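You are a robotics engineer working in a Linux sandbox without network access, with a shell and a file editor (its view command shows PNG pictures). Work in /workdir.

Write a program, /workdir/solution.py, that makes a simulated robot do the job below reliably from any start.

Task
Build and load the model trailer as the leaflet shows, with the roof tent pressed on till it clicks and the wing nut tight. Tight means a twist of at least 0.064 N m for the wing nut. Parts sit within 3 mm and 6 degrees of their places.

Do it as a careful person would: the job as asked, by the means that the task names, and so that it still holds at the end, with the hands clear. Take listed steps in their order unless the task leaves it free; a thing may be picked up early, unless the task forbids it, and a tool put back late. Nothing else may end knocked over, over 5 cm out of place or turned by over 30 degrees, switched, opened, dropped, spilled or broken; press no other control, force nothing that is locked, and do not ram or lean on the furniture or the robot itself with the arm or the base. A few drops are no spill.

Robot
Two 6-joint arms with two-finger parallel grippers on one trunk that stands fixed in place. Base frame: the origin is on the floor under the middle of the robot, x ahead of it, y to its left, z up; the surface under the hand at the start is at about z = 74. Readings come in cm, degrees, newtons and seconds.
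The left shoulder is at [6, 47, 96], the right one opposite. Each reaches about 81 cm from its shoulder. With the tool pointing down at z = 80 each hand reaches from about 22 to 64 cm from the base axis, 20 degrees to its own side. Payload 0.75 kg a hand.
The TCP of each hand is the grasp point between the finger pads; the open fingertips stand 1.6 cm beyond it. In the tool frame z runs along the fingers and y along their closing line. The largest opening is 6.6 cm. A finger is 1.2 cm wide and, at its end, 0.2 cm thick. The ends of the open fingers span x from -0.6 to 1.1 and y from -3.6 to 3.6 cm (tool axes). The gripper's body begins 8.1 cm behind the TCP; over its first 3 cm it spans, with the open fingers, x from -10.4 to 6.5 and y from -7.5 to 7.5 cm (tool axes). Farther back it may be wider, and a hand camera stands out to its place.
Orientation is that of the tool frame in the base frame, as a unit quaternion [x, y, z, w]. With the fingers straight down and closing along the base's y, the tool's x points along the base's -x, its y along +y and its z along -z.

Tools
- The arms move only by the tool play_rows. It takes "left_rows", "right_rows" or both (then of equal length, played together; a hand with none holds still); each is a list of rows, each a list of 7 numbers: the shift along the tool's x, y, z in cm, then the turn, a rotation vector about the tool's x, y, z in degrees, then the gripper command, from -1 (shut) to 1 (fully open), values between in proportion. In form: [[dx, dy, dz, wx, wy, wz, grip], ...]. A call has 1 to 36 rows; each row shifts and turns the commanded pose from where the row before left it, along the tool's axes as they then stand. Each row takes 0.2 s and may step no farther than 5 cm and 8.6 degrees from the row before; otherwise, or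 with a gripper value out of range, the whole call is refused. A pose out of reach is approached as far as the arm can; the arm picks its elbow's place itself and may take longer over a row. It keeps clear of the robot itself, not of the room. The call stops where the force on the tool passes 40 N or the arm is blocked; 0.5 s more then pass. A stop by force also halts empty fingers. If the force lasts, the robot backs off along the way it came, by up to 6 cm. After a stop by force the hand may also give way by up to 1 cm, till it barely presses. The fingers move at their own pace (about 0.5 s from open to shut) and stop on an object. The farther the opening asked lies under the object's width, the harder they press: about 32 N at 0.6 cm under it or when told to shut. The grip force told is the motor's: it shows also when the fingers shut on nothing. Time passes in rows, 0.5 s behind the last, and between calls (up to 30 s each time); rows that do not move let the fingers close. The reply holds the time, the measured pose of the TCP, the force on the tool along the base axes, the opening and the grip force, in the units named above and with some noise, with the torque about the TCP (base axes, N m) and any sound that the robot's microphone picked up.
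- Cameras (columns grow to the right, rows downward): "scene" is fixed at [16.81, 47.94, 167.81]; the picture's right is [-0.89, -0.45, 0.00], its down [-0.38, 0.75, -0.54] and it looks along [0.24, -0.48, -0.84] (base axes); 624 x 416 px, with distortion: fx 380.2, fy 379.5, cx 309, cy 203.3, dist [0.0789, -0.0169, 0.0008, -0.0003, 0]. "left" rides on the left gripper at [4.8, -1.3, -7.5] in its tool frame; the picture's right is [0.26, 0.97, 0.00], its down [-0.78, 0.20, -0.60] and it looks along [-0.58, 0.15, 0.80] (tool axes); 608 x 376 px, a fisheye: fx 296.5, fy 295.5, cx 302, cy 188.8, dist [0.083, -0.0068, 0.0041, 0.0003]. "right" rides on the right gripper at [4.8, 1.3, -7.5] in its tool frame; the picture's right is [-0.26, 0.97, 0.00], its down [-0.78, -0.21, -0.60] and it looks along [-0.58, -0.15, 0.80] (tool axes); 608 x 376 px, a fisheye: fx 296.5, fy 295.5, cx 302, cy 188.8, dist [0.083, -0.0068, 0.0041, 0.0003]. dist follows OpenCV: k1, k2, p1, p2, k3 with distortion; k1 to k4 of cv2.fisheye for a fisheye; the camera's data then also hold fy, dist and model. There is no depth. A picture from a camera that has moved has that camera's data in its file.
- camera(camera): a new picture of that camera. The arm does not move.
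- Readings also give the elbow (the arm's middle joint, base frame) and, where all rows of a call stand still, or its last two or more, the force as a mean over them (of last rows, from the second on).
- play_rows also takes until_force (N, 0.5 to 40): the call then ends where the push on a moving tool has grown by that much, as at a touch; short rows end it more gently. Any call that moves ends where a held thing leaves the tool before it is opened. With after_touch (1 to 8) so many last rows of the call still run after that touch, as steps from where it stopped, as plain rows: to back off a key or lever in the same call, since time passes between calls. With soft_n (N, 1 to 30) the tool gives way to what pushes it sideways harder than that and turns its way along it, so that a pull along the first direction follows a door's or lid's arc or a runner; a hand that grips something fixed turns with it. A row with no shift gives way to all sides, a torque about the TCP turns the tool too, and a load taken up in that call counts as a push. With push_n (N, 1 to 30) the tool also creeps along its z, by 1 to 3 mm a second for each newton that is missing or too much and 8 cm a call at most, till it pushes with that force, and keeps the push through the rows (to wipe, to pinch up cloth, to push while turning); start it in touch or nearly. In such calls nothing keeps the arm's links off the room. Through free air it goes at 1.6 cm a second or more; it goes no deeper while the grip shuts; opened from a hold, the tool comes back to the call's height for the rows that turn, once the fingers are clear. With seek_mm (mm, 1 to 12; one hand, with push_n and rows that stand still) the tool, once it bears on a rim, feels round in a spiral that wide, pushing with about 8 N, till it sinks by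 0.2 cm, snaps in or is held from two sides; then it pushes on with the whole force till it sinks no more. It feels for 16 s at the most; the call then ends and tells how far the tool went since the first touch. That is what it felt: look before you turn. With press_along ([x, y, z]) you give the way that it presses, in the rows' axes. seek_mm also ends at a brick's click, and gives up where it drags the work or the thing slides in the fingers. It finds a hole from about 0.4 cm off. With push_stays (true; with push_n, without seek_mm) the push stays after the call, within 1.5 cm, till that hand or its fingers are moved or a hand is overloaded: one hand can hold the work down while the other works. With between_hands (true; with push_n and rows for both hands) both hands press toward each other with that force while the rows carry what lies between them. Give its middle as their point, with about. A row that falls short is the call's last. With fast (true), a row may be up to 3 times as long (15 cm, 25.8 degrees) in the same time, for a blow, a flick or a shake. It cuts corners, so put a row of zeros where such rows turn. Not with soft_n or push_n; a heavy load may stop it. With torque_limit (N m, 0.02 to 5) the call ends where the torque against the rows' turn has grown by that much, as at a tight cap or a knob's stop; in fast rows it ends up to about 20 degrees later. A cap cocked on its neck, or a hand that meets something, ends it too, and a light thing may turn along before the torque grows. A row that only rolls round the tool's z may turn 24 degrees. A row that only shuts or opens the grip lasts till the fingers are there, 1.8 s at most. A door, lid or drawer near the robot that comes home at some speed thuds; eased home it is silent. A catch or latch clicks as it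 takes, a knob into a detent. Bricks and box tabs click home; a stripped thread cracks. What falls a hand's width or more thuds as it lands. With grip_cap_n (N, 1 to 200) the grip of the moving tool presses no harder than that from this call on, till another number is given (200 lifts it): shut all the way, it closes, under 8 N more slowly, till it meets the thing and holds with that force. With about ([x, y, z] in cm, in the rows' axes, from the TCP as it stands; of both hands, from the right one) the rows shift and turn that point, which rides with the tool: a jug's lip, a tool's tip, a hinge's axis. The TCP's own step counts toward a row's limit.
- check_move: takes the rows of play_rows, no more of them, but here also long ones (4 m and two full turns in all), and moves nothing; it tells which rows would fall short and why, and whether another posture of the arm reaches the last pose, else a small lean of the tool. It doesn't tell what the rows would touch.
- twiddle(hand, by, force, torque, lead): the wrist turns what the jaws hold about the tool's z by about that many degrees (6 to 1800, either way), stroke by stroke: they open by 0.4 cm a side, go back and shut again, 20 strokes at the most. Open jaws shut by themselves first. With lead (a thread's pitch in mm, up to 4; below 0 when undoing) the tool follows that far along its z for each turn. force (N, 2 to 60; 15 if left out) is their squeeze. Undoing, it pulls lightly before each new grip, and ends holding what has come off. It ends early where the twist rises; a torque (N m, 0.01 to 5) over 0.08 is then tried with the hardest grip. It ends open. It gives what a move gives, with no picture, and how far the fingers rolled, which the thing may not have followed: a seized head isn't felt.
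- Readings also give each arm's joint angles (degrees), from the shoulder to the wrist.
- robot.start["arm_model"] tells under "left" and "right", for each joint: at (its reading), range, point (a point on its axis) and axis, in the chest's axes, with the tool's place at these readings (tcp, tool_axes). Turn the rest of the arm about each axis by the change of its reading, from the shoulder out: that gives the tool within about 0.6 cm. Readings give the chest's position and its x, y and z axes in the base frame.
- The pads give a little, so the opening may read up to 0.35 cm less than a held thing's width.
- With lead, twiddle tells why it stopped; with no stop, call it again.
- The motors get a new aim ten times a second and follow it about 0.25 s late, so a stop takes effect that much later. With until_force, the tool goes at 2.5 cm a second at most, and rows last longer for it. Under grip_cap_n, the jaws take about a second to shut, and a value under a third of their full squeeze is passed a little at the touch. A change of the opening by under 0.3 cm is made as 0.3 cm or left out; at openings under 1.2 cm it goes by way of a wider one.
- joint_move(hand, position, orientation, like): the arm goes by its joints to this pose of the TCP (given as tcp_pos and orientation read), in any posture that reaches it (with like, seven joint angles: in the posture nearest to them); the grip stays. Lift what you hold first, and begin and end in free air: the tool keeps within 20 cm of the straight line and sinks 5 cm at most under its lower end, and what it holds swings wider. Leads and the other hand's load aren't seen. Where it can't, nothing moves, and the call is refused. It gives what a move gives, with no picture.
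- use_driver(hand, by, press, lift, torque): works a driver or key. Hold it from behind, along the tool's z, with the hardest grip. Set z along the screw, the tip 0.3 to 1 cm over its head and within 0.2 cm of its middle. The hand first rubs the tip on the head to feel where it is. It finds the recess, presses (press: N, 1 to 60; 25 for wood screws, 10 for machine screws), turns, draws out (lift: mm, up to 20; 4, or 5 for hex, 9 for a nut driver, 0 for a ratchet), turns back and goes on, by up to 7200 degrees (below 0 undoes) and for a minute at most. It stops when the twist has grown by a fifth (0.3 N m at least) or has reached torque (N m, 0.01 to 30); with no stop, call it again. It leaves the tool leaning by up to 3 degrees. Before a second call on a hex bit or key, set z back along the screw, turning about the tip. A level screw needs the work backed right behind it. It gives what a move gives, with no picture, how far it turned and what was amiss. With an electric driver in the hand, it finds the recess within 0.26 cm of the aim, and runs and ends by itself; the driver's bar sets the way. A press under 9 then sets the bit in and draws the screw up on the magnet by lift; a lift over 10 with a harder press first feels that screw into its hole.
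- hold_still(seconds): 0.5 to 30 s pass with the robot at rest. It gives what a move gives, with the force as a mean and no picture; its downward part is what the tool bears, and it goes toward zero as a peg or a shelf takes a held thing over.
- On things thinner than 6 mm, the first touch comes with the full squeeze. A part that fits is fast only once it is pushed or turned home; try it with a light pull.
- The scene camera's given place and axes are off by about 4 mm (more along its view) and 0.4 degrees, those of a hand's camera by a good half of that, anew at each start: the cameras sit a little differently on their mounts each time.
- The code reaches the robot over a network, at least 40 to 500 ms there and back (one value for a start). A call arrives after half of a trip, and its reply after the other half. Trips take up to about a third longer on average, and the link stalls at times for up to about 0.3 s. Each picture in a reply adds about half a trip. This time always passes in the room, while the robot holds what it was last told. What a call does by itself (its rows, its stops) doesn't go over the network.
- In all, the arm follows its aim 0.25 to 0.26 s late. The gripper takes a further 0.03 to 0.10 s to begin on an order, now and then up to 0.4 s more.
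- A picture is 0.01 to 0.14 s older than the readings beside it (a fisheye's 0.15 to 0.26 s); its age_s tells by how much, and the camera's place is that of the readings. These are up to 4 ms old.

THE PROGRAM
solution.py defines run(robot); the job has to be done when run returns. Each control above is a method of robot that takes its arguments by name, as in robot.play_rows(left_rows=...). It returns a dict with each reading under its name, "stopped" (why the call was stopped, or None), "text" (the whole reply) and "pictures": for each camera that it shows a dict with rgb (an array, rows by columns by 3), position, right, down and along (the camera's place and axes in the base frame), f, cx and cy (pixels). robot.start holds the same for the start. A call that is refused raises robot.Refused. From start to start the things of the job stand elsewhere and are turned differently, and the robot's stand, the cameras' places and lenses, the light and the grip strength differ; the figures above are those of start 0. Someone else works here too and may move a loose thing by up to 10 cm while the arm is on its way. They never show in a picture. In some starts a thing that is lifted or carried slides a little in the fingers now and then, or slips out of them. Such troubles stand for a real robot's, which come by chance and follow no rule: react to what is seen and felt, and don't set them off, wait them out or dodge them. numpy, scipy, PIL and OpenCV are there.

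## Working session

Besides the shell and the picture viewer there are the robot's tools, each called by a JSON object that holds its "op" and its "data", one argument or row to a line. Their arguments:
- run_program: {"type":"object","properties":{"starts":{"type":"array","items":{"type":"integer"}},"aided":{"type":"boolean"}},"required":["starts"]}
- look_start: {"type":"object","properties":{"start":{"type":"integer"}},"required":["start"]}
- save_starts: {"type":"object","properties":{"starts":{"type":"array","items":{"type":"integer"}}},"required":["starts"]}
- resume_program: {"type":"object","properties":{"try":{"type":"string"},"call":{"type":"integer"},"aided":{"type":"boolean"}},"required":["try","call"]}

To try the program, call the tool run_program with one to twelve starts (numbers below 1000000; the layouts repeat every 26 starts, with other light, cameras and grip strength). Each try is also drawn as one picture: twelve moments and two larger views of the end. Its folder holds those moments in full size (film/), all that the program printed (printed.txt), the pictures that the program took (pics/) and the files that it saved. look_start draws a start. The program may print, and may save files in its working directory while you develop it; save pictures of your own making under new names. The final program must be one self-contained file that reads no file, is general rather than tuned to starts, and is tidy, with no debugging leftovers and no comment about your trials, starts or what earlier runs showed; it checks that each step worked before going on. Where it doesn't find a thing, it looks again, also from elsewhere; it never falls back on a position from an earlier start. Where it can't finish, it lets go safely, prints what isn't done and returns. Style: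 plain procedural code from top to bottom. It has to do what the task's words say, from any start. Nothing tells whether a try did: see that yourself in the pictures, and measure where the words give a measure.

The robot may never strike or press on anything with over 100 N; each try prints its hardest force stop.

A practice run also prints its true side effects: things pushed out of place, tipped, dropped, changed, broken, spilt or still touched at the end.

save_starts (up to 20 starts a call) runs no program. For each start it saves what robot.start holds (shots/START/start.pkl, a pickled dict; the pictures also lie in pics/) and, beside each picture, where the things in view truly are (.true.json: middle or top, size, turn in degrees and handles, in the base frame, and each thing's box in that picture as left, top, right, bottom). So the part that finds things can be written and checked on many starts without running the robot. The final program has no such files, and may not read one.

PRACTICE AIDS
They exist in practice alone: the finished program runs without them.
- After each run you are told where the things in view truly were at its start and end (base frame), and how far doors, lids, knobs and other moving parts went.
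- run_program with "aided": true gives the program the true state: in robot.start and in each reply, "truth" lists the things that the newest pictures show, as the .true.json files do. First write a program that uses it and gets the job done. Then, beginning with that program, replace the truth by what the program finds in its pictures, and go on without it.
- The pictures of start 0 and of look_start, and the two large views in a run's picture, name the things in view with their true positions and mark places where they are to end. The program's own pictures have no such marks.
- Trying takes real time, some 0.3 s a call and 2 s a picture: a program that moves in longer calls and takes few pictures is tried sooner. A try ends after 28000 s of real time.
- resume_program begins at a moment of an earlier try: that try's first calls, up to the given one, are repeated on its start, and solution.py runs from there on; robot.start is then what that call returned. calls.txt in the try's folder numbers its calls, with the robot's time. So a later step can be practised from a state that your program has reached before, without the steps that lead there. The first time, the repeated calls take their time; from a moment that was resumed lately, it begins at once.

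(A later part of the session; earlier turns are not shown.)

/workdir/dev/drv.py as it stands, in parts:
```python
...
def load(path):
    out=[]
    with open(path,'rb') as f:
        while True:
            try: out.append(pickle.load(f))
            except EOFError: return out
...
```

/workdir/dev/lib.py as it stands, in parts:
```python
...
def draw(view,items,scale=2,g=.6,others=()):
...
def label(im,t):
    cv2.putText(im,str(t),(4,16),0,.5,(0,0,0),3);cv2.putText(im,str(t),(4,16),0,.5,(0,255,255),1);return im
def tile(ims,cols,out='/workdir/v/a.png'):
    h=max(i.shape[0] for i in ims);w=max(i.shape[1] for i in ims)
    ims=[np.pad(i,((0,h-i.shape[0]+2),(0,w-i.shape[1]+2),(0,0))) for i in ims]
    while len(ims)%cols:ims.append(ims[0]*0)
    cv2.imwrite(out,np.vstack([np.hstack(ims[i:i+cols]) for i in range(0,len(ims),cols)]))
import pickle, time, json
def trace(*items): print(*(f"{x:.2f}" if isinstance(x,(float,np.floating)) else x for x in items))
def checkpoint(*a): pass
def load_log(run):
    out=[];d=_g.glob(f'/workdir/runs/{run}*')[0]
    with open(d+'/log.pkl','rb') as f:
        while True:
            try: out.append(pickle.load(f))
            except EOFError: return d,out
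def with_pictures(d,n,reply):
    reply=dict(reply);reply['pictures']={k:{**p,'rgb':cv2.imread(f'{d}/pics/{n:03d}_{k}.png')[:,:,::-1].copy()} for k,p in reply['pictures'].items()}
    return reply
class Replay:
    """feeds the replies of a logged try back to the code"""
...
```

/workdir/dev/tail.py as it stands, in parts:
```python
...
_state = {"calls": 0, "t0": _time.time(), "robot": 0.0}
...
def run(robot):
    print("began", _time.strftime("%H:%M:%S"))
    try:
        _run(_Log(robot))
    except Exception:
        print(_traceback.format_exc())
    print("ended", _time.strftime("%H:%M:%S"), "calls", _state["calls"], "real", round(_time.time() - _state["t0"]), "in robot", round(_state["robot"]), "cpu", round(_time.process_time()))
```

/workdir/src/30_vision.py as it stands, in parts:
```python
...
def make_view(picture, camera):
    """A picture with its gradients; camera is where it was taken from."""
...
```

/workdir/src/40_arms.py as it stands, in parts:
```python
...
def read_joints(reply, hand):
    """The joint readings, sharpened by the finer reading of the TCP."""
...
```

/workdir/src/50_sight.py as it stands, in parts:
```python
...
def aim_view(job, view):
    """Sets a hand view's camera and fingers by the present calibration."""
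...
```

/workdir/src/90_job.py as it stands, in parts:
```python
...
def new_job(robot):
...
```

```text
start 14: the program ran to its end; ended at 109 s after 43 calls; force stops 0; side effects: none; picture: runs/011_start14/film.png
truly, at the start (base frame, cm): model water tank middle [57.0, 30.2, 76.8], turned -90.0 degrees; model cool box middle [64.6, 25.5, 76.3], turned 123.0 degrees; model tool chest middle [57.0, 15.4, 76.4], turned -90.0 degrees; model gas bottle middle [49.0, 18.2, 77.1], turned -90.0 degrees; model fuel can middle [29.6, 36.0, 76.7], turned 89.0 degrees; model mudguard middle [41.5, 27.7, 76.0], turned -90.0 degrees; long side panel middle [33.5, 4.2, 77.0], turned -90.0 degrees; short end panel middle [38.0, -34.3, 77.0], turned -90.0 degrees; rack hoop middle [47.8, -32.3, 79.8], turned -90.0 degrees; model fuel can middle [48.8, 36.8, 76.2], turned 178.0 degrees; model mudguard middle [34.5, 27.7, 76.0], turned -90.0 degrees; long side panel middle [33.5, -16.8, 77.0], turned -90.0 degrees; short end panel middle [33.0, -34.3, 77.0], turned -90.0 degrees; rack hoop middle [43.0, -32.3, 79.8], turned -90.0 degrees; roof rack middle [56.5, -35.8, 77.6], turned -90.0 degrees; trailer spare wheel middle [40.5, 17.7, 76.1], turned -90.0 degrees
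truly, at the end (base frame, cm): model water tank middle [57.0, 30.2, 76.8], turned -90.0 degrees; model cool box middle [64.6, 25.5, 76.3], turned 123.0 degrees; model tool chest middle [57.0, 15.4, 76.4], turned -90.0 degrees; model gas bottle middle [49.0, 18.2, 77.1], turned -90.0 degrees; model fuel can middle [29.6, 36.0, 76.7], turned 89.0 degrees; model mudguard middle [41.5, 27.7, 76.0], turned -90.0 degrees; long side panel middle [33.5, 4.2, 77.0], turned -90.0 degrees; short end panel middle [38.0, -34.3, 77.0], turned -90.0 degrees; rack hoop middle [47.8, -32.3, 79.8], turned -90.0 degrees; model fuel can middle [48.8, 36.8, 76.2], turned 178.0 degrees; model mudguard middle [34.5, 27.7, 76.0], turned -90.0 degrees; long side panel middle [33.5, -16.8, 77.0], turned -90.0 degrees; short end panel middle [33.0, -34.3, 77.0], turned -90.0 degrees; rack hoop middle [43.0, -32.3, 79.8], turned -90.0 degrees; roof rack middle [56.5, -35.8, 77.6], turned -90.0 degrees; trailer spare wheel middle [40.5, 17.7, 76.1], turned -90.0 degrees
ting board 0.73 261.81 1.16 [ 0.16 -0.01  0.04 -0.   -0.29 -0.08]
[30]   sighting trailer 0.85 95.97 0.91 [-0.13 -0.02  0.01  0.07  0.19 -0.06]
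[30]   sighting board 0.70 297.29 1.84 [-0.1  -0.04  0.05  0.03  0.45 -0.12]
[30]   sighting trailer 0.00 0.00 0.00 [0. 0. 0. 0. 0. 0.]
[30]   sighting board 0.51 82.68 0.98 [ 0.04  0.13  0.04  0.07  0.12 -0.12]
[30]   sighting trailer 0.80 481.27 1.36 [-0.05  0.12  0.02  0.23  0.25  0.06]
[30]   sighting board 0.48 126.37 1.34 [-0.05  0.02 -0.09  0.09 -0.16  0.12]
[30]   sighting trailer 0.72 743.20 0.86 [ 0.07 -0.01  0.05 -0.13  0.1   0.04]
[30]   sighting board 0.77 188.02 1.56 [ 0.15 -0.13 -0.05  0.11  0.05  0.17]
[30]   sighting trailer 0.75 789.35 0.37 [ 0.    0.   -0.04  0.01 -0.05 -0.02]
[30]   sighting board 0.63 187.03 0.99 [ 0.04  0.04 -0.02  0.24 -0.06 -0.03]
[30]   sighting trailer 0.72 495.90 0.55 [ 0.04 -0.04  0.08 -0.11 -0.06  0.04]
[30]   sighting board 0.81 103.55 1.12 [ 0.09 -0.02  0.12 -0.12 -0.1   0.2 ]
[30]   sighting trailer 0.67 140.21 1.47 [-0.1  -0.11 -0.17  0.14 -0.08 -0.09]
[30]   sighting board 0.92 66.00 0.57 [-0.06  0.05 -0.04  0.06  0.04  0.06]
[30]   sighting trailer 0.00 0.00 0.00 [0. 0. 0. 0. 0. 0.]
[30]   sighting board 0.85 40.00 0.46 [-0.02 -0.04  0.01 -0.04  0.03  0.09]
[30]   sighting trailer 0.00 0.00 0.00 [0. 0. 0. 0. 0. 0.]
[30]   sighting board 0.97 78.00 1.21 [ 0.08 -0.13  0.01 -0.11  0.    0.24]
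[30]   sighting trailer 0.00 0.00 0.00 [0. 0. 0. 0. 0. 0.]
[30]   sighting board 0.96 50.00 0.78 [ 0.13 -0.06  0.03 -0.05 -0.04  0.17]
[30]   sighting trailer 0.60 64.30 1.77 [ 0.03 -0.11 -0.11  0.27 -0.21 -0.24]
[30]   sighting board 0.72 213.33 1.10 [ 0.02  0.05 -0.04  0.04 -0.22  0.04]
[30] calibrated 21 [ 1.25 -0.34  0.65 -2.76 -1.12  0.73] [-0.71 -0.24  0.45  1.86 -1.5   1.53] [46.36 -6.65 74.63  0.    0.    0.03] [ 4.56 -5.51  6.24  0.    0.   -0.09]
[30] CHECKPOINT survey time 78.60 real 132.69
[32] arrived [-0.11  0.02 -0.54 -0.73  0.62 -0.14]
[33] close fit 0.72 572.53 [-0.1  -0.01  0.08  0.39  0.32  0.13]
[34] arrived [ 0.04  0.16  0.03 -0.31 -0.14  0.06]
[35] close fit 0.74 478.33 [ 0.   -0.02  0.   -0.05  0.03 -0.14]
[37] down [ 0.02  0.04 -0.13  0.12 -0.09 -0.26] [7.2, 5.1, 6.7]
[38] shut [ 0.1  -0.16 -0.14  0.03  0.08 -0.3 ] [-4.7, -2.8, 2.4] 1.74
[39] dragged [ 0.27 -0.38 -0.1  -0.38 -0.14  1.78] [9.2, 6.4, -4.2] 1.74
[43] after (np.float64(0.6983404753802837), array([ 0.29,  0.17, -0.01, -0.  ,  0.28,  2.61]))
ended 05:24:24 calls 43 real 171 in robot 125 cpu 24

start 15: the program ran to its end; ended at 112 s after 43 calls; force stops 1, the hardest at 40 N; side effects: trailer chassis is still touched; trailer chassis does not stay where it was left; picture: runs/011_start15/film.png
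truly, at the start (base frame, cm): model water tank middle [74.7, 34.2, 76.4], turned -9.0 degrees; model cool box middle [67.0, 27.7, 76.6], turned -90.0 degrees; model tool chest middle [67.0, 20.4, 76.4], turned -90.0 degrees; model gas bottle middle [59.0, 23.2, 77.1], turned -90.0 degrees; model fuel can middle [59.2, 42.1, 76.2], turned 127.0 degrees; model mudguard middle [51.5, 32.7, 76.0], turned -90.0 degrees; long side panel middle [43.5, 9.2, 77.0], turned -90.0 degrees; short end panel middle [48.0, -29.3, 77.0], turned -90.0 degrees; rack hoop middle [57.8, -27.3, 79.8], turned -90.0 degrees; model fuel can middle [45.0, 24.6, 77.1], turned 80.0 degrees; model mudguard middle [43.6, 34.4, 76.0], turned -81.0 degrees; long side panel middle [43.5, -11.8, 77.0], turned -90.0 degrees; short end panel middle [43.0, -29.3, 77.0], turned -90.0 degrees; rack hoop middle [53.0, -27.3, 79.8], turned -90.0 degrees; roof rack middle [66.5, -30.8, 77.6], turned -90.0 degrees; trailer spare wheel middle [50.5, 22.7, 76.1], turned -90.0 degrees
truly, at the end (base frame, cm): model water tank middle [74.7, 34.2, 76.4], turned -9.0 degrees; model cool box middle [67.0, 27.7, 76.6], turned -90.0 degrees; model tool chest middle [67.0, 20.4, 76.4], turned -90.0 degrees; model gas bottle middle [59.0, 23.2, 77.1], turned -90.0 degrees; model fuel can middle [59.2, 42.1, 76.2], turned 127.0 degrees; model mudguard middle [51.5, 32.7, 76.0], turned -90.0 degrees; long side panel middle [43.5, 9.2, 77.0], turned -90.0 degrees; short end panel middle [48.0, -29.3, 77.0], turned -90.0 degrees; rack hoop middle [57.8, -27.3, 79.8], turned -90.0 degrees; model fuel can middle [45.0, 24.6, 77.1], turned 80.0 degrees; model mudguard middle [43.6, 34.4, 76.0], turned -82.0 degrees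; long side panel middle [43.5, -11.8, 77.0], turned -90.0 degrees; short end panel middle [43.0, -29.3, 77.0], turned -90.0 degrees; rack hoop middle [53.0, -27.3, 79.8], turned -90.0 degrees; roof rack middle [66.5, -30.8, 77.6], turned -90.0 degrees; trailer spare wheel middle [50.5, 22.7, 76.1], turned -90.0 degrees
0.]
[30]   sighting board 0.57 93.11 1.45 [ 0.16  0.04  0.18  0.13 -0.29 -0.18]
[30]   sighting trailer 0.79 478.57 1.63 [-0.01  0.13  0.03  0.3   0.25  0.08]
[30]   sighting board 0.53 149.22 1.12 [-0.06  0.03 -0.1   0.06 -0.04  0.15]
[30]   sighting trailer 0.71 670.60 0.94 [-0.04  0.06 -0.03 -0.1   0.17  0.05]
[30]   sighting board 0.74 156.47 1.33 [-0.01  0.   -0.1   0.14  0.22  0.16]
[30]   sighting trailer 0.70 724.86 1.58 [ 0.05  0.08  0.   -0.12 -0.31 -0.08]
[30]   sighting board 0.62 180.37 0.99 [ 0.1   0.08 -0.01  0.19 -0.11 -0.09]
[30]   sighting trailer 0.69 474.90 0.83 [-0.06 -0.06  0.06 -0.12  0.12 -0.14]
[30]   sighting board 0.89 111.48 0.95 [-0.1  -0.05  0.09 -0.19  0.02 -0.02]
[30]   sighting trailer 0.57 81.37 2.08 [-0.   -0.18 -0.13  0.23 -0.21 -0.26]
[30]   sighting board 0.93 67.99 0.50 [-0.02  0.02 -0.01 -0.01  0.04  0.1 ]
[30]   sighting trailer 0.00 0.00 0.00 [0. 0. 0. 0. 0. 0.]
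[30]   sighting board 0.96 50.00 0.98 [ 0.1  -0.18  0.07 -0.16 -0.02  0.11]
[30]   sighting trailer 0.00 0.00 0.00 [0. 0. 0. 0. 0. 0.]
[30]   sighting board 0.94 74.55 1.02 [ 0.06 -0.15  0.01 -0.14 -0.02  0.12]
[30]   sighting trailer 0.00 0.00 0.00 [0. 0. 0. 0. 0. 0.]
[30]   sighting board 0.82 42.00 1.10 [ 0.15 -0.09  0.06 -0.1  -0.15 -0.1 ]
[30]   sighting trailer 0.51 41.16 2.20 [ 0.14 -0.09 -0.04  0.32 -0.28 -0.26]
[30]   sighting board 0.69 209.04 1.25 [ 0.07  0.17  0.03  0.1  -0.22 -0.06]
[30] calibrated 21 [-1.47  0.59 -0.54  2.94 -2.71  1.91] [-0.35  0.34 -0.29 -0.57 -0.2   0.52] [56.54 -2.16 74.6   0.    0.   -0.56] [ 4.54 -5.49  6.24  0.    0.   -0.09]
[30] CHECKPOINT survey time 76.00 real 115.33
[32] arrived [-0.19  0.13 -0.35 -0.22  0.36 -0.28]
[33] close fit 0.77 574.80 [-0.07 -0.06  0.01  0.34  0.46  0.11]
[34] arrived [ 0.13 -0.05 -0.02 -0.18 -0.2  -0.22]
[35] close fit 0.75 513.88 [-0.05 -0.03  0.01 -0.06  0.06 -0.02]
[37] down [ 0.03  0.02  0.41 -0.16 -0.04  0.13] [-6.4, -5.9, 6.4]
[38] shut [ 0.15 -0.1   0.39 -0.29 -0.42 -0.05] [-0.6, 0.1, 11.1] 1.73
[39] NOTE play_rows ['stopped in row 22 (right hand): the held thing left the tool; the commanded pose is now the measured one']
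[39] dragged [ 2.28 -1.28  0.4  -0.15 -1.13  5.82] [-1.2, 1.2, 0.5] 0.00
[42] NOTE play_rows ['stops so far: 1, the hardest at 40 N', 'stopped in row 5 (right hand): the force on the tool passed its limit at 40 N (the readings are from after the stop); the commanded pose is now the measured one']
[43] after None
ended 05:25:16 calls 43 real 170 in robot 134 cpu 24

start 16: the program ran to its end; ended at 120 s after 43 calls; force stops 0; side effects: none; picture: runs/011_start16/film.png
truly, at the start (base frame, cm): model water tank middle [71.3, 20.8, 75.9], turned -179.0 degrees; model cool box middle [68.6, 29.8, 76.4], turned -119.0 degrees; model tool chest middle [62.0, 15.4, 76.4], turned -90.0 degrees; model gas bottle middle [54.0, 18.2, 77.1], turned -90.0 degrees; model fuel can middle [54.0, 30.7, 77.1], turned -90.0 degrees; model mudguard middle [47.7, 35.5, 75.6], turned -51.0 degrees; long side panel middle [38.5, 4.2, 77.0], turned -90.0 degrees; short end panel middle [43.0, -34.3, 77.0], turned -90.0 degrees; rack hoop middle [52.8, -32.3, 79.8], turned -90.0 degrees; model fuel can middle [54.0, 23.9, 77.1], turned -90.0 degrees; model mudguard middle [39.5, 27.7, 76.0], turned -90.0 degrees; long side panel middle [38.5, -16.8, 77.0], turned -90.0 degrees; short end panel middle [38.0, -34.3, 77.0], turned -90.0 degrees; rack hoop middle [48.0, -32.3, 79.8], turned -90.0 degrees; roof rack middle [61.5, -35.8, 77.6], turned -90.0 degrees; trailer spare wheel middle [32.9, 27.3, 75.8], turned 21.0 degrees
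truly, at the end (base frame, cm): model water tank middle [71.3, 20.8, 75.9], turned -179.0 degrees; model cool box middle [68.6, 29.8, 76.4], turned -119.0 degrees; model tool chest middle [62.0, 15.4, 76.4], turned -90.0 degrees; model gas bottle middle [54.0, 18.2, 77.1], turned -90.0 degrees; model fuel can middle [54.0, 30.7, 77.1], turned -90.0 degrees; model mudguard middle [47.7, 35.5, 75.6], turned -51.0 degrees; long side panel middle [38.5, 4.2, 77.0], turned -90.0 degrees; short end panel middle [43.0, -34.3, 77.0], turned -90.0 degrees; rack hoop middle [52.8, -32.3, 79.8], turned -90.0 degrees; model fuel can middle [54.0, 23.9, 77.1], turned -90.0 degrees; model mudguard middle [39.5, 27.7, 76.0], turned -90.0 degrees; long side panel middle [38.5, -16.8, 77.0], turned -90.0 degrees; short end panel middle [38.0, -34.3, 77.0], turned -90.0 degrees; rack hoop middle [48.0, -32.3, 79.8], turned -90.0 degrees; roof rack middle [61.5, -35.8, 77.6], turned -90.0 degrees; trailer spare wheel middle [32.9, 27.3, 75.8], turned 21.0 degrees
ing board 0.80 285.21 1.03 [ 0.18  0.03  0.08  0.01 -0.14 -0.04]
[30]   sighting trailer 0.86 95.71 1.01 [-0.15 -0.08 -0.03 -0.02  0.22 -0.01]
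[30]   sighting board 0.70 295.23 2.44 [-0.11 -0.1   0.02  0.06  0.58 -0.03]
[30]   sighting trailer 0.00 0.00 0.00 [0. 0. 0. 0. 0. 0.]
[30]   sighting board 0.55 84.66 1.52 [ 0.04  0.14  0.22  0.11 -0.22 -0.11]
[30]   sighting trailer 0.81 487.76 2.10 [-0.06  0.12  0.03  0.29  0.43  0.07]
[30]   sighting board 0.51 146.88 0.96 [-0.1   0.02 -0.06  0.12  0.08  0.13]
[30]   sighting trailer 0.69 671.23 0.74 [ 0.01  0.06 -0.03 -0.08  0.07  0.02]
[30]   sighting board 0.77 155.12 1.15 [ 0.03 -0.02 -0.09  0.19  0.05  0.14]
[30]   sighting trailer 0.74 778.96 0.73 [ 0.08 -0.02  0.06 -0.12 -0.14  0.03]
[30]   sighting board 0.60 181.92 0.71 [ 0.1  -0.03  0.05 -0.04 -0.17  0.04]
[30]   sighting trailer 0.71 493.78 0.40 [ 0.01 -0.05  0.03 -0.05  0.05 -0.02]
[30]   sighting board 0.91 116.36 0.78 [ 0.   -0.02  0.09 -0.16  0.01  0.07]
[30]   sighting trailer 0.77 101.66 2.16 [-0.13 -0.14 -0.23  0.3  -0.15 -0.25]
[30]   sighting board 0.90 66.66 0.81 [-0.16  0.08 -0.07  0.11  0.1  -0.08]
[30]   sighting trailer 0.00 0.00 0.00 [0. 0. 0. 0. 0. 0.]
[30]   sighting board 0.79 37.00 0.69 [-0.13 -0.01 -0.01 -0.02  0.09  0.01]
[30]   sighting trailer 0.00 0.00 0.00 [0. 0. 0. 0. 0. 0.]
[30]   sighting board 0.75 60.00 0.79 [-0.03 -0.09 -0.02 -0.1   0.04  0.04]
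[30]   sighting trailer 0.00 0.00 0.00 [0. 0. 0. 0. 0. 0.]
[30]   sighting board 0.85 44.22 0.50 [ 0.   -0.1   0.05 -0.09 -0.03 -0.05]
[30]   sighting trailer 0.63 67.59 1.90 [-0.01 -0.12 -0.1   0.28 -0.22 -0.3 ]
[30]   sighting board 0.67 211.39 0.87 [ 0.    0.08 -0.04 -0.01 -0.11 -0.08]
[30] calibrated 21 [ 1.13 -0.22  0.76 -1.31  0.28  0.88] [-0.76  0.04  0.04  3.23 -1.36 -1.46] [51.11 -6.27 74.64  0.    0.    0.46] [ 4.58 -5.53  6.24  0.    0.   -0.1 ]
[30] CHECKPOINT survey time 86.80 real 142.93
[32] arrived [-0.24  0.1  -0.55 -0.8   0.51 -0.05]
[33] close fit 0.76 578.86 [-0.07  0.    0.08  0.3   0.52  0.16]
[34] arrived [-0.02  0.3  -0.15 -0.1  -0.04  0.13]
[35] close fit 0.71 486.42 [ 0.   -0.    0.    0.02  0.07 -0.  ]
[37] down [-0.04  0.13  0.04 -0.07 -0.06  0.2 ] [2.3, 2.3, 2.9]
[38] shut [ 0.11 -0.14  0.01  0.02  0.12 -0.02] [-4.5, -4.0, 5.6] 1.73
[39] dragged [ 0.69 -0.75  0.05 -0.68 -0.03  1.36] [11.0, 6.2, -1.6] 1.75
[43] after (np.float64(0.7100584330781853), array([ 0.89,  0.09,  0.01, -0.09,  0.25,  2.07]))
ended 05:23:37 calls 43 real 188 in robot 141 cpu 26

start 17: the program ran to its end; ended at 116 s after 43 calls; force stops 0; side effects: none; picture: runs/011_start17/film.png
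truly, at the start (base frame, cm): model water tank middle [57.0, 35.2, 76.8], turned -90.0 degrees; model cool box middle [57.0, 27.7, 76.6], turned -90.0 degrees; model tool chest middle [57.0, 20.4, 76.4], turned -90.0 degrees; model gas bottle middle [49.1, 36.7, 77.1], turned 173.0 degrees; model fuel can middle [41.1, 35.5, 77.1], turned -180.0 degrees; model mudguard middle [46.6, 41.7, 75.1], turned -175.0 degrees; long side panel middle [33.5, 9.2, 77.0], turned -90.0 degrees; short end panel middle [38.0, -29.3, 77.0], turned -90.0 degrees; rack hoop middle [47.8, -27.3, 79.8], turned -90.0 degrees; model fuel can middle [49.0, 28.9, 77.1], turned -90.0 degrees; model mudguard middle [28.3, 36.9, 75.5], turned -96.0 degrees; long side panel middle [33.5, -11.8, 77.0], turned -90.0 degrees; short end panel middle [33.0, -29.3, 77.0], turned -90.0 degrees; rack hoop middle [43.0, -27.3, 79.8], turned -90.0 degrees; roof rack middle [56.5, -30.8, 77.6], turned -90.0 degrees; trailer spare wheel middle [40.5, 22.7, 76.1], turned -90.0 degrees
truly, at the end (base frame, cm): model water tank middle [57.0, 35.2, 76.8], turned -90.0 degrees; model cool box middle [57.0, 27.7, 76.6], turned -90.0 degrees; model tool chest middle [57.0, 20.4, 76.4], turned -90.0 degrees; model gas bottle middle [49.1, 36.7, 77.1], turned 173.0 degrees; model fuel can middle [41.1, 35.5, 77.1], turned -180.0 degrees; model mudguard middle [46.6, 41.7, 75.1], turned -175.0 degrees; long side panel middle [33.5, 9.2, 77.0], turned -90.0 degrees; short end panel middle [38.0, -29.3, 77.0], turned -90.0 degrees; rack hoop middle [47.8, -27.3, 79.8], turned -90.0 degrees; model fuel can middle [49.0, 28.9, 77.1], turned -90.0 degrees; model mudguard middle [28.3, 36.9, 75.5], turned -96.0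 degrees; long side panel middle [33.5, -11.8, 77.0], turned -90.0 degrees; short end panel middle [33.0, -29.3, 77.0], turned -90.0 degrees; rack hoop middle [43.0, -27.3, 79.8], turned -90.0 degrees; roof rack middle [56.5, -30.8, 77.6], turned -90.0 degrees; trailer spare wheel middle [40.5, 22.7, 76.1], turned -90.0 degrees
hting board 0.85 302.37 1.58 [ 0.12 -0.07 -0.   -0.26 -0.33 -0.  ]
[30]   sighting trailer 0.86 74.46 0.30 [-0.05  0.04  0.01  0.03  0.03  0.01]
[30]   sighting board 0.72 316.65 1.15 [-0.01 -0.01  0.07  0.05  0.24 -0.12]
[30]   sighting trailer 0.00 0.00 0.00 [0. 0. 0. 0. 0. 0.]
[30]   sighting board 0.60 94.47 2.24 [ 0.09  0.17  0.29  0.19 -0.46 -0.1 ]
[30]   sighting trailer 0.83 508.47 0.87 [-0.09 -0.   -0.05  0.07  0.18  0.11]
[30]   sighting board 0.56 160.57 1.83 [-0.07 -0.11 -0.15 -0.14 -0.21  0.14]
[30]   sighting trailer 0.71 746.64 1.14 [ 0.08  0.02  0.01 -0.19  0.06 -0.03]
[30]   sighting board 0.76 183.73 1.70 [ 0.14 -0.06 -0.05  0.21  0.1   0.19]
[30]   sighting trailer 0.72 749.54 1.28 [ 0.09 -0.07  0.11 -0.28 -0.18  0.03]
[30]   sighting board 0.57 168.41 1.20 [ 0.1  -0.    0.07  0.16 -0.2  -0.03]
[30]   sighting trailer 0.72 494.56 0.68 [-0.03 -0.09  0.05 -0.1   0.03 -0.13]
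[30]   sighting board 0.86 108.64 0.76 [-0.01 -0.09  0.07 -0.13 -0.06  0.08]
[30]   sighting trailer 0.58 85.23 1.50 [-0.13 -0.02 -0.22  0.19 -0.1  -0.17]
[30]   sighting board 1.00 73.00 0.77 [-0.15  0.05 -0.06  0.08  0.08 -0.02]
[30]   sighting trailer 0.00 0.00 0.00 [0. 0. 0. 0. 0. 0.]
[30]   sighting board 1.00 45.00 0.72 [-0.05 -0.03 -0.   -0.01  0.04  0.13]
[30]   sighting trailer 0.00 0.00 0.00 [0. 0. 0. 0. 0. 0.]
[30]   sighting board 1.00 80.00 1.28 [-0.08 -0.07 -0.11 -0.06  0.1   0.09]
[30]   sighting trailer 0.00 0.00 0.00 [0. 0. 0. 0. 0. 0.]
[30]   sighting board 1.00 50.00 0.81 [ 0.03 -0.16  0.05 -0.11 -0.01  0.03]
[30]   sighting trailer 0.60 54.13 1.92 [ 0.01 -0.19 -0.06  0.27 -0.16 -0.21]
[30]   sighting board 0.69 207.09 1.08 [ 0.03  0.03 -0.08  0.05 -0.2   0.02]
[30] calibrated 21 [ 1.44 -0.68  1.13 -3.49 -1.03  1.17] [-0.74 -0.76  0.68  2.53 -0.9   0.1 ] [46.05 -1.7  74.81  0.    0.   -0.01] [ 4.54 -5.5   6.24  0.    0.   -0.07]
[30] CHECKPOINT survey time 83.10 real 133.59
[32] arrived [-0.37  0.19 -0.31 -0.85  0.37 -0.27]
[33] close fit 0.81 637.25 [-0.02  0.04  0.13  0.17  0.09  0.1 ]
[34] arrived [-0.06  0.11 -0.22 -0.32 -0.12 -0.15]
[35] close fit 0.78 499.69 [ 0.04 -0.01  0.04 -0.03 -0.08 -0.06]
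[37] down [ 0.05  0.    0.12  0.2  -0.3   0.24] [0.3, 1.0, 3.0]
[38] shut [ 0.1  -0.17  0.06  0.07 -0.15  0.16] [-6.8, -5.5, 2.7] 1.74
[39] dragged [ 0.89 -0.63 -0.04 -0.36 -0.26  1.63] [9.2, 5.9, -0.4] 1.74
[43] after (np.float64(0.7233491330229764), array([ 0.88,  0.33, -0.12,  0.14,  0.04,  2.9 ]))
ended 05:24:26 calls 43 real 178 in robot 137 cpu 23

start 21: the program ran to its end; ended at 118 s after 43 calls; force stops 0; side effects: none; picture: runs/011_start21/film.png
truly, at the start (base frame, cm): model water tank middle [57.0, 35.2, 76.8], turned -90.0 degrees; model cool box middle [64.9, 24.8, 76.2], turned 86.0 degrees; model tool chest middle [64.3, 16.2, 76.0], turned -6.0 degrees; model gas bottle middle [34.9, 28.4, 77.1], turned 146.0 degrees; model fuel can middle [48.1, 42.9, 74.8], turned -141.0 degrees; model mudguard middle [41.5, 32.7, 76.0], turned -90.0 degrees; long side panel middle [33.5, 9.2, 77.0], turned -90.0 degrees; short end panel middle [38.0, -29.3, 77.0], turned -90.0 degrees; rack hoop middle [47.8, -27.3, 79.8], turned -90.0 degrees; model fuel can middle [40.4, 41.7, 76.2], turned -32.0 degrees; model mudguard middle [31.5, 39.4, 75.6], turned 147.0 degrees; long side panel middle [33.5, -11.8, 77.0], turned -90.0 degrees; short end panel middle [33.0, -29.3, 77.0], turned -90.0 degrees; rack hoop middle [43.0, -27.3, 79.8], turned -90.0 degrees; roof rack middle [56.5, -30.8, 77.6], turned -90.0 degrees; trailer spare wheel middle [40.5, 22.7, 76.1], turned -90.0 degrees
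truly, at the end (base frame, cm): model water tank middle [57.0, 35.2, 76.8], turned -90.0 degrees; model cool box middle [64.9, 24.9, 76.2], turned 86.0 degrees; model tool chest middle [64.3, 16.2, 76.0], turned -6.0 degrees; model gas bottle middle [34.9, 28.4, 77.1], turned 146.0 degrees; model fuel can middle [48.1, 42.9, 74.8], turned -141.0 degrees; model mudguard middle [41.5, 32.7, 76.0], turned -90.0 degrees; long side panel middle [33.5, 9.2, 77.0], turned -90.0 degrees; short end panel middle [38.0, -29.3, 77.0], turned -90.0 degrees; rack hoop middle [47.8, -27.3, 79.8], turned -90.0 degrees; model fuel can middle [40.4, 41.7, 76.2], turned -32.0 degrees; model mudguard middle [31.5, 39.4, 75.6], turned 147.0 degrees; long side panel middle [33.5, -11.8, 77.0], turned -90.0 degrees; short end panel middle [33.0, -29.3, 77.0], turned -90.0 degrees; rack hoop middle [43.0, -27.3, 79.8], turned -90.0 degrees; roof rack middle [56.5, -30.8, 77.6], turned -90.0 degrees; trailer spare wheel middle [40.5, 22.7, 76.1], turned -90.0 degrees
hting board 0.73 263.05 1.16 [ 0.07  0.03  0.02  0.04 -0.3  -0.01]
[30]   sighting trailer 0.79 96.98 0.84 [-0.03  0.    0.07  0.15  0.13 -0.  ]
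[30]   sighting board 0.65 271.89 1.46 [-0.06  0.01  0.1   0.08  0.32 -0.03]
[30]   sighting trailer 0.00 0.00 0.00 [0. 0. 0. 0. 0. 0.]
[30]   sighting board 0.57 90.86 1.36 [ 0.24  0.09  0.14  0.12  0.02 -0.24]
[30]   sighting trailer 0.71 436.36 1.57 [-0.12  0.03  0.    0.25  0.24  0.2 ]
[30]   sighting board 0.50 137.01 1.57 [-0.14  0.01 -0.08  0.07 -0.12  0.24]
[30]   sighting trailer 0.59 553.60 1.21 [ 0.03  0.09  0.04 -0.11  0.17  0.  ]
[30]   sighting board 0.70 162.48 1.18 [ 0.03 -0.08 -0.11  0.06  0.07 -0.09]
[30]   sighting trailer 0.64 665.44 1.56 [ 0.12 -0.01  0.09 -0.33 -0.19  0.01]
[30]   sighting board 0.58 170.80 1.25 [ 0.07 -0.17  0.04 -0.08 -0.25 -0.06]
[30]   sighting trailer 0.61 418.94 1.07 [-0.03 -0.05 -0.01 -0.09  0.12 -0.21]
[30]   sighting board 0.87 112.65 0.83 [-0.07  0.01  0.04 -0.15  0.09  0.05]
[30]   sighting trailer 0.60 111.20 2.13 [-0.03 -0.16 -0.28  0.22 -0.1  -0.03]
[30]   sighting board 0.89 64.00 0.95 [-0.17  0.04 -0.04  0.03  0.14  0.04]
[30]   sighting trailer 0.00 0.00 0.00 [0. 0. 0. 0. 0. 0.]
[30]   sighting board 0.87 39.00 0.99 [-0.14 -0.09  0.04 -0.09  0.13  0.08]
[30]   sighting trailer 0.00 0.00 0.00 [0. 0. 0. 0. 0. 0.]
[30]   sighting board 0.88 70.00 1.14 [-0.12 -0.11 -0.04 -0.13  0.06 -0.1 ]
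[30]   sighting trailer 0.00 0.00 0.00 [0. 0. 0. 0. 0. 0.]
[30]   sighting board 0.78 40.00 0.96 [-0.03 -0.09  0.05 -0.09 -0.06 -0.22]
[30]   sighting trailer 0.51 47.52 2.46 [ 0.1  -0.19  0.01  0.32 -0.31 -0.26]
[30]   sighting board 0.70 209.83 0.75 [ 0.03  0.03  0.04 -0.02 -0.07 -0.15]
[30] calibrated 20 [-1.81  0.55 -0.18  5.05 -1.99  1.43] [-0.33  0.07 -0.09  0.74 -0.81 -1.09] [46.43 -1.76 74.58  0.    0.   -0.24] [ 4.53 -5.47  6.24  0.    0.   -0.03]
[30] CHECKPOINT survey time 84.60 real 145.19
[32] arrived [-0.01 -0.14 -0.24 -0.76  0.63  0.06]
[33] close fit 0.69 565.83 [-0.09 -0.07  0.07  0.28  0.24  0.13]
[34] arrived [ 0.06 -0.01 -0.04 -0.11 -0.38 -0.15]
[35] close fit 0.65 481.96 [ 0.01 -0.03  0.   -0.    0.11 -0.12]
[37] down [-0.02  0.14  0.18  0.09 -0.09  0.1 ] [0.7, -0.1, 1.1]
[38] shut [ 0.06 -0.14  0.03  0.    0.02 -0.06] [3.9, 3.0, 9.3] 1.75
[39] dragged [ 0.55 -0.52 -0.01 -0.03 -0.46  1.47] [8.3, 6.8, -2.4] 1.75
[43] after (np.float64(0.6549604088146034), array([ 0.53,  0.25, -0.04,  0.03,  0.2 ,  1.62]))
ended 05:23:41 calls 43 real 188 in robot 138 cpu 26

start 23: the program ran to its end; ended at 112 s after 43 calls; force stops 0; side effects: none; picture: runs/011_start23/film.png
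truly, at the start (base frame, cm): model water tank middle [69.3, 24.6, 76.6], turned 138.0 degrees; model cool box middle [70.4, 15.7, 76.2], turned 72.0 degrees; model tool chest middle [62.0, 10.4, 76.4], turned -90.0 degrees; model gas bottle middle [47.1, 32.0, 76.2], turned 84.0 degrees; model fuel can middle [52.2, 28.6, 77.1], turned -49.0 degrees; model mudguard middle [46.5, 22.7, 76.0], turned -90.0 degrees; long side panel middle [38.5, -0.8, 77.0], turned -90.0 degrees; short end panel middle [43.0, -39.3, 77.0], turned -90.0 degrees; rack hoop middle [52.8, -37.3, 79.8], turned -90.0 degrees; model fuel can middle [54.0, 18.9, 77.1], turned -90.0 degrees; model mudguard middle [38.1, 28.0, 75.6], turned -70.0 degrees; long side panel middle [38.5, -21.8, 77.0], turned -90.0 degrees; short end panel middle [38.0, -39.3, 77.0], turned -90.0 degrees; rack hoop middle [48.0, -37.3, 79.8], turned -90.0 degrees; roof rack middle [61.5, -40.8, 77.6], turned -90.0 degrees; trailer spare wheel middle [45.5, 12.7, 76.1], turned -90.0 degrees
truly, at the end (base frame, cm): model water tank middle [69.3, 24.6, 76.6], turned 138.0 degrees; model cool box middle [70.4, 15.7, 76.2], turned 72.0 degrees; model tool chest middle [62.0, 10.4, 76.4], turned -90.0 degrees; model gas bottle middle [47.1, 32.0, 76.2], turned 84.0 degrees; model fuel can middle [52.2, 28.6, 77.1], turned -49.0 degrees; model mudguard middle [46.5, 22.7, 76.0], turned -90.0 degrees; long side panel middle [38.5, -0.8, 77.0], turned -90.0 degrees; short end panel middle [43.0, -39.3, 77.0], turned -90.0 degrees; rack hoop middle [52.8, -37.3, 79.8], turned -90.0 degrees; model fuel can middle [54.0, 18.9, 77.1], turned -90.0 degrees; model mudguard middle [38.1, 28.0, 75.6], turned -70.0 degrees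; long side panel middle [38.5, -21.8, 77.0], turned -90.0 degrees; short end panel middle [38.0, -39.3, 77.0], turned -90.0 degrees; rack hoop middle [48.0, -37.3, 79.8], turned -90.0 degrees; roof rack middle [61.5, -40.8, 77.6], turned -90.0 degrees; trailer spare wheel middle [45.5, 12.7, 76.1], turned -90.0 degrees
ing board 0.79 272.73 1.22 [ 0.12  0.04  0.13  0.13 -0.2   0.01]
[30]   sighting trailer 0.86 80.93 0.97 [-0.06 -0.09 -0.08 -0.02  0.18 -0.11]
[30]   sighting board 0.73 298.79 2.64 [-0.09 -0.1  -0.02  0.12  0.6  -0.01]
[30]   sighting trailer 0.00 0.00 0.00 [0. 0. 0. 0. 0. 0.]
[30]   sighting board 0.53 81.54 1.22 [ 0.03  0.11  0.13  0.15 -0.24 -0.06]
[30]   sighting trailer 0.80 480.35 2.43 [-0.05  0.11  0.    0.44  0.44  0.1 ]
[30]   sighting board 0.47 120.40 1.55 [-0.13  0.07 -0.1   0.24 -0.01  0.12]
[30]   sighting trailer 0.66 681.97 1.11 [ 0.05  0.   -0.06 -0.13 -0.06 -0.07]
[30]   sighting board 0.74 162.71 1.02 [ 0.08  0.06 -0.04  0.19  0.08  0.11]
[30]   sighting trailer 0.69 719.11 1.36 [ 0.09  0.08  0.05 -0.12 -0.29  0.03]
[30]   sighting board 0.58 173.97 1.39 [ 0.1   0.01  0.02 -0.03 -0.36  0.02]
[30]   sighting trailer 0.68 468.69 0.85 [-0.08 -0.05  0.09 -0.13  0.07 -0.14]
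[30]   sighting board 0.92 116.91 1.17 [-0.08 -0.06  0.15 -0.22  0.03 -0.02]
[30]   sighting trailer 0.63 101.29 2.72 [-0.16 -0.21 -0.17  0.32 -0.2  -0.45]
[30]   sighting board 0.87 64.98 0.57 [-0.06  0.09 -0.06  0.11  0.03  0.01]
[30]   sighting trailer 0.00 0.00 0.00 [0. 0. 0. 0. 0. 0.]
[30]   sighting board 0.85 40.00 0.14 [-0.    0.02 -0.01  0.01  0.01  0.01]
[30]   sighting trailer 0.00 0.00 0.00 [0. 0. 0. 0. 0. 0.]
[30]   sighting board 0.80 64.00 0.48 [ 0.08 -0.07  0.04 -0.07 -0.05  0.07]
[30]   sighting trailer 0.00 0.00 0.00 [0. 0. 0. 0. 0. 0.]
[30]   sighting board 0.85 44.00 0.80 [ 0.21  0.03 -0.01  0.01 -0.09  0.16]
[30]   sighting trailer 0.53 55.75 2.19 [ 0.11 -0.09 -0.05  0.34 -0.3  -0.24]
[30]   sighting board 0.71 213.24 1.04 [ 0.06  0.12  0.02  0.08 -0.22 -0.03]
[30] calibrated 20 [ 0.05  0.03  0.04 -0.59 -0.54 -0.17] [ 0.83  0.34 -0.22 -3.11  0.18  1.48] [ 51.02 -12.03  74.66   0.     0.    -0.13] [ 4.54 -5.52  6.24  0.    0.   -0.1 ]
[30] CHECKPOINT survey time 82.00 real 136.23
[32] arrived [-0.07 -0.09 -0.7  -0.53  0.53 -0.09]
[33] close fit 0.74 608.98 [-0.1  -0.04  0.04  0.43  0.57  0.13]
[34] arrived [-0.08  0.2   0.06 -0.27 -0.04 -0.08]
[35] close fit 0.74 531.92 [-0.    0.02  0.02  0.01  0.06 -0.07]
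[37] down [-0.07 -0.04 -0.12 -0.06  0.46 -0.11] [-1.2, -0.1, 4.7]
[38] shut [ 0.06 -0.24 -0.13  0.03  0.34 -0.17] [7.2, 3.9, 8.4] 1.73
[39] dragged [ 0.45 -0.56 -0.07 -0.13 -0.37  1.65] [12.5, 4.7, -2.2] 1.74
[43] after (np.float64(0.6846875215621172), array([0.68, 0.13, 0.16, 0.03, 0.26, 2.64]))
ended 05:23:23 calls 43 real 172 in robot 127 cpu 27

start 25: the program ran to its end; ended at 109 s after 43 calls; force stops 0; side effects: none; picture: runs/011_start25/film.png
truly, at the start (base frame, cm): model water tank middle [57.0, 35.2, 76.8], turned -90.0 degrees; model cool box middle [66.4, 28.1, 75.7], turned -88.0 degrees; model tool chest middle [57.0, 20.4, 76.4], turned -90.0 degrees; model gas bottle middle [26.4, 30.4, 75.1], turned 102.0 degrees; model fuel can middle [35.3, 42.2, 76.2], turned -94.0 degrees; model mudguard middle [41.5, 32.7, 76.0], turned -90.0 degrees; long side panel middle [33.5, 9.2, 77.0], turned -90.0 degrees; short end panel middle [38.0, -29.3, 77.0], turned -90.0 degrees; rack hoop middle [47.8, -27.3, 79.8], turned -90.0 degrees; model fuel can middle [48.8, 35.8, 77.1], turned 172.0 degrees; model mudguard middle [34.5, 32.7, 76.0], turned -90.0 degrees; long side panel middle [33.5, -11.8, 77.0], turned -90.0 degrees; short end panel middle [33.0, -29.3, 77.0], turned -90.0 degrees; rack hoop middle [43.0, -27.3, 79.8], turned -90.0 degrees; roof rack middle [56.5, -30.8, 77.6], turned -90.0 degrees; trailer spare wheel middle [40.5, 22.7, 76.1], turned -90.0 degrees
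truly, at the end (base frame, cm): model water tank middle [57.0, 35.2, 76.8], turned -90.0 degrees; model cool box middle [66.4, 28.1, 75.7], turned -88.0 degrees; model tool chest middle [57.0, 20.4, 76.4], turned -90.0 degrees; model gas bottle middle [26.4, 30.4, 75.1], turned 102.0 degrees; model fuel can middle [35.3, 42.2, 76.2], turned -94.0 degrees; model mudguard middle [41.5, 32.7, 76.0], turned -90.0 degrees; long side panel middle [33.5, 9.2, 77.0], turned -90.0 degrees; short end panel middle [38.0, -29.3, 77.0], turned -90.0 degrees; rack hoop middle [47.8, -27.3, 79.8], turned -90.0 degrees; model fuel can middle [48.8, 35.8, 77.1], turned 172.0 degrees; model mudguard middle [34.5, 32.7, 76.0], turned -90.0 degrees; long side panel middle [33.5, -11.8, 77.0], turned -90.0 degrees; short end panel middle [33.0, -29.3, 77.0], turned -90.0 degrees; rack hoop middle [43.0, -27.3, 79.8], turned -90.0 degrees; roof rack middle [56.5, -30.8, 77.6], turned -90.0 degrees; trailer spare wheel middle [40.5, 22.7, 76.1], turned -90.0 degrees
ghting trailer 0.80 650.81 1.39 [ 0.11 -0.07  0.11 -0.17  0.07  0.08]
[30]   sighting board 0.81 291.41 1.21 [ 0.12 -0.01  0.1  -0.08 -0.25  0.04]
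[30]   sighting trailer 0.88 82.46 0.77 [-0.07 -0.02 -0.01  0.04  0.16 -0.1 ]
[30]   sighting board 0.72 306.54 2.18 [-0.1  -0.04  0.07  0.12  0.52 -0.08]
[30]   sighting trailer 0.00 0.00 0.00 [0. 0. 0. 0. 0. 0.]
[30]   sighting board 0.54 85.95 1.93 [ 0.07  0.15  0.25  0.16 -0.36 -0.13]
[30]   sighting trailer 0.82 502.12 2.12 [-0.02  0.1   0.07  0.39  0.32  0.01]
[30]   sighting board 0.54 155.96 1.00 [-0.05  0.06 -0.01  0.14 -0.13  0.08]
[30]   sighting trailer 0.67 668.28 1.01 [-0.01  0.05 -0.01 -0.06  0.22  0.03]
[30]   sighting board 0.76 198.02 1.00 [ 0.    0.03 -0.03  0.11  0.17  0.16]
[30]   sighting trailer 0.70 737.02 1.51 [ 0.07  0.1  -0.04  0.13 -0.35 -0.04]
[30]   sighting board 0.61 181.71 1.89 [ 0.08  0.08 -0.03  0.19 -0.44 -0.1 ]
[30]   sighting trailer 0.66 455.11 0.76 [-0.02 -0.06  0.08 -0.18  0.06 -0.06]
[30]   sighting board 0.90 113.63 1.12 [ 0.   -0.    0.09 -0.17 -0.03  0.19]
[30]   sighting trailer 0.62 152.26 1.68 [-0.11 -0.18 -0.16  0.09 -0.05 -0.11]
[30]   sighting board 1.00 72.00 0.45 [-0.09  0.02 -0.03  0.04  0.05 -0.01]
[30]   sighting trailer 0.00 0.00 0.00 [0. 0. 0. 0. 0. 0.]
[30]   sighting board 0.96 44.00 0.50 [ 0.02 -0.1   0.03 -0.09  0.02  0.05]
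[30]   sighting trailer 0.00 0.00 0.00 [0. 0. 0. 0. 0. 0.]
[30]   sighting board 1.00 80.00 1.86 [ 0.33 -0.17  0.05 -0.16 -0.15  0.43]
[30]   sighting trailer 0.00 0.00 0.00 [0. 0. 0. 0. 0. 0.]
[30]   sighting board 1.00 53.00 0.96 [ 0.07 -0.15  0.08 -0.14 -0.1  -0.09]
[30]   sighting trailer 0.50 53.76 2.24 [ 0.11 -0.13 -0.01  0.33 -0.3  -0.24]
[30]   sighting board 0.72 205.72 0.65 [ 0.07  0.05  0.02  0.09 -0.14  0.01]
[30] calibrated 21 [-1.05  0.08 -0.04  1.71 -2.4  -1.85] [-1.18  0.1  -0.16  1.39  0.64  3.99] [46.39 -2.06 74.7   0.    0.   -0.57] [ 4.54 -5.5   6.24  0.    0.   -0.09]
[30] CHECKPOINT survey time 78.30 real 144.52
[32] arrived [-0.28 -0.03 -0.39 -0.84  0.73  0.01]
[33] close fit 0.78 618.20 [-0.07 -0.03  0.1   0.38  0.33  0.07]
[34] arrived [-0.1   0.22 -0.28 -0.3   0.01 -0.09]
[35] close fit 0.77 491.72 [-0.01 -0.01  0.   -0.01  0.11 -0.05]
[37] down [ 0.13  0.29  0.41  0.37 -0.44  0.08] [2.0, 2.5, 2.7]
[38] shut [ 0.29  0.02  0.4   0.36 -0.3  -0.07] [0.6, 0.0, 2.4] 0.00
[39] dragged [ 0.53 -0.49 -0.06  0.22 -0.7  -0.56] [5.2, 6.1, -0.9] 0.00
[43] after None
ended 05:23:30 calls 43 real 177 in robot 129 cpu 26
```

```bash
cd /workdir/dev; python3 - <<'E'
s=open('tail.py').read()
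s=s.replace('''def trace(*items):
    print(f"[{_state['calls']}]", *(f"{x:.2f}" if isinstance(x, (float, np.floating)) else x for x in items), flush=True)
''','''_trace_file = open("trace.txt", "a")


def trace(*items):
    print(f"[{_state['calls']}]", *(f"{x:.2f}" if isinstance(x, (float, np.floating)) else x for x in items), flush=True, file=_trace_file)
''')
s=s.replace('print(_traceback.format_exc())','print(_traceback.format_exc()[-400:]); trace(_traceback.format_exc())')
open('tail.py','w').write(s)
E
cat >> lib.py <<'E'
def survey_of(run):
    """job and views of a logged survey"""
    d,L=load_log(run);ck=sorted(_g.glob(d+'/ck_*.pkl'),key=lambda f:int(f.split('_')[-1][:-4]))[0]
    old=pickle.load(open(ck,'rb'));n=int(ck.split('_')[-1][:-4])
    job=new_job(Replay(run));job['arms']=old['arms'];job['board']['pose']=old['board']['pose'];job['trailer']['pose']=old['trailer']['pose']
    views=[];last=None
    for i,(name,k,r) in enumerate(L[:n+1]):
        if name=='camera':
            h=k['camera'];p=with_pictures(d,i,r)['pictures'][h]
            views.append(aim_view(job,{**make_view(p,None),'by':h,'read':read_joints(last,h),'width':last[h+'_gripper_width']}))
        else: last=r
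    return job,views
E
python3 - <<'E'
from lib import *
job,views=survey_of('011_start8')
tile([label(cv2.resize(draw(v,[],1),None,fx=.8,fy=.8,interpolation=cv2.INTER_AREA),i) for i,v in enumerate(views)],4)
E
```

```text
[ WARN:0@1.336] global loadsave.cpp:275 findDecoder imread_('/workdir/runs/011_start8/pics/003_right.png'): can't open/read file: check file path/integrity
Traceback (most recent call last):
  File "<stdin>", line 2, in <module>
  File "/workdir/dev/lib.py", line 63, in survey_of
    h=k['camera'];p=with_pictures(d,i,r)['pictures'][h]
                    ~~~~~~~~~~~~~^^^^^^^
  File "/workdir/dev/lib.py", line 41, in with_pictures
    reply=dict(reply);reply['pictures']={k:{**p,'rgb':cv2.imread(f'{d}/pics/{n:03d}_{k}.png')[:,:,::-1].copy()} for k,p in reply['pictures'].items()}
                                                      ~~~~~~~~~~~~~~~~~~~~~~~~~~~~~~~~~~~~~~~^^^^^^^^^^
TypeError: 'NoneType' object is not subscriptable
```

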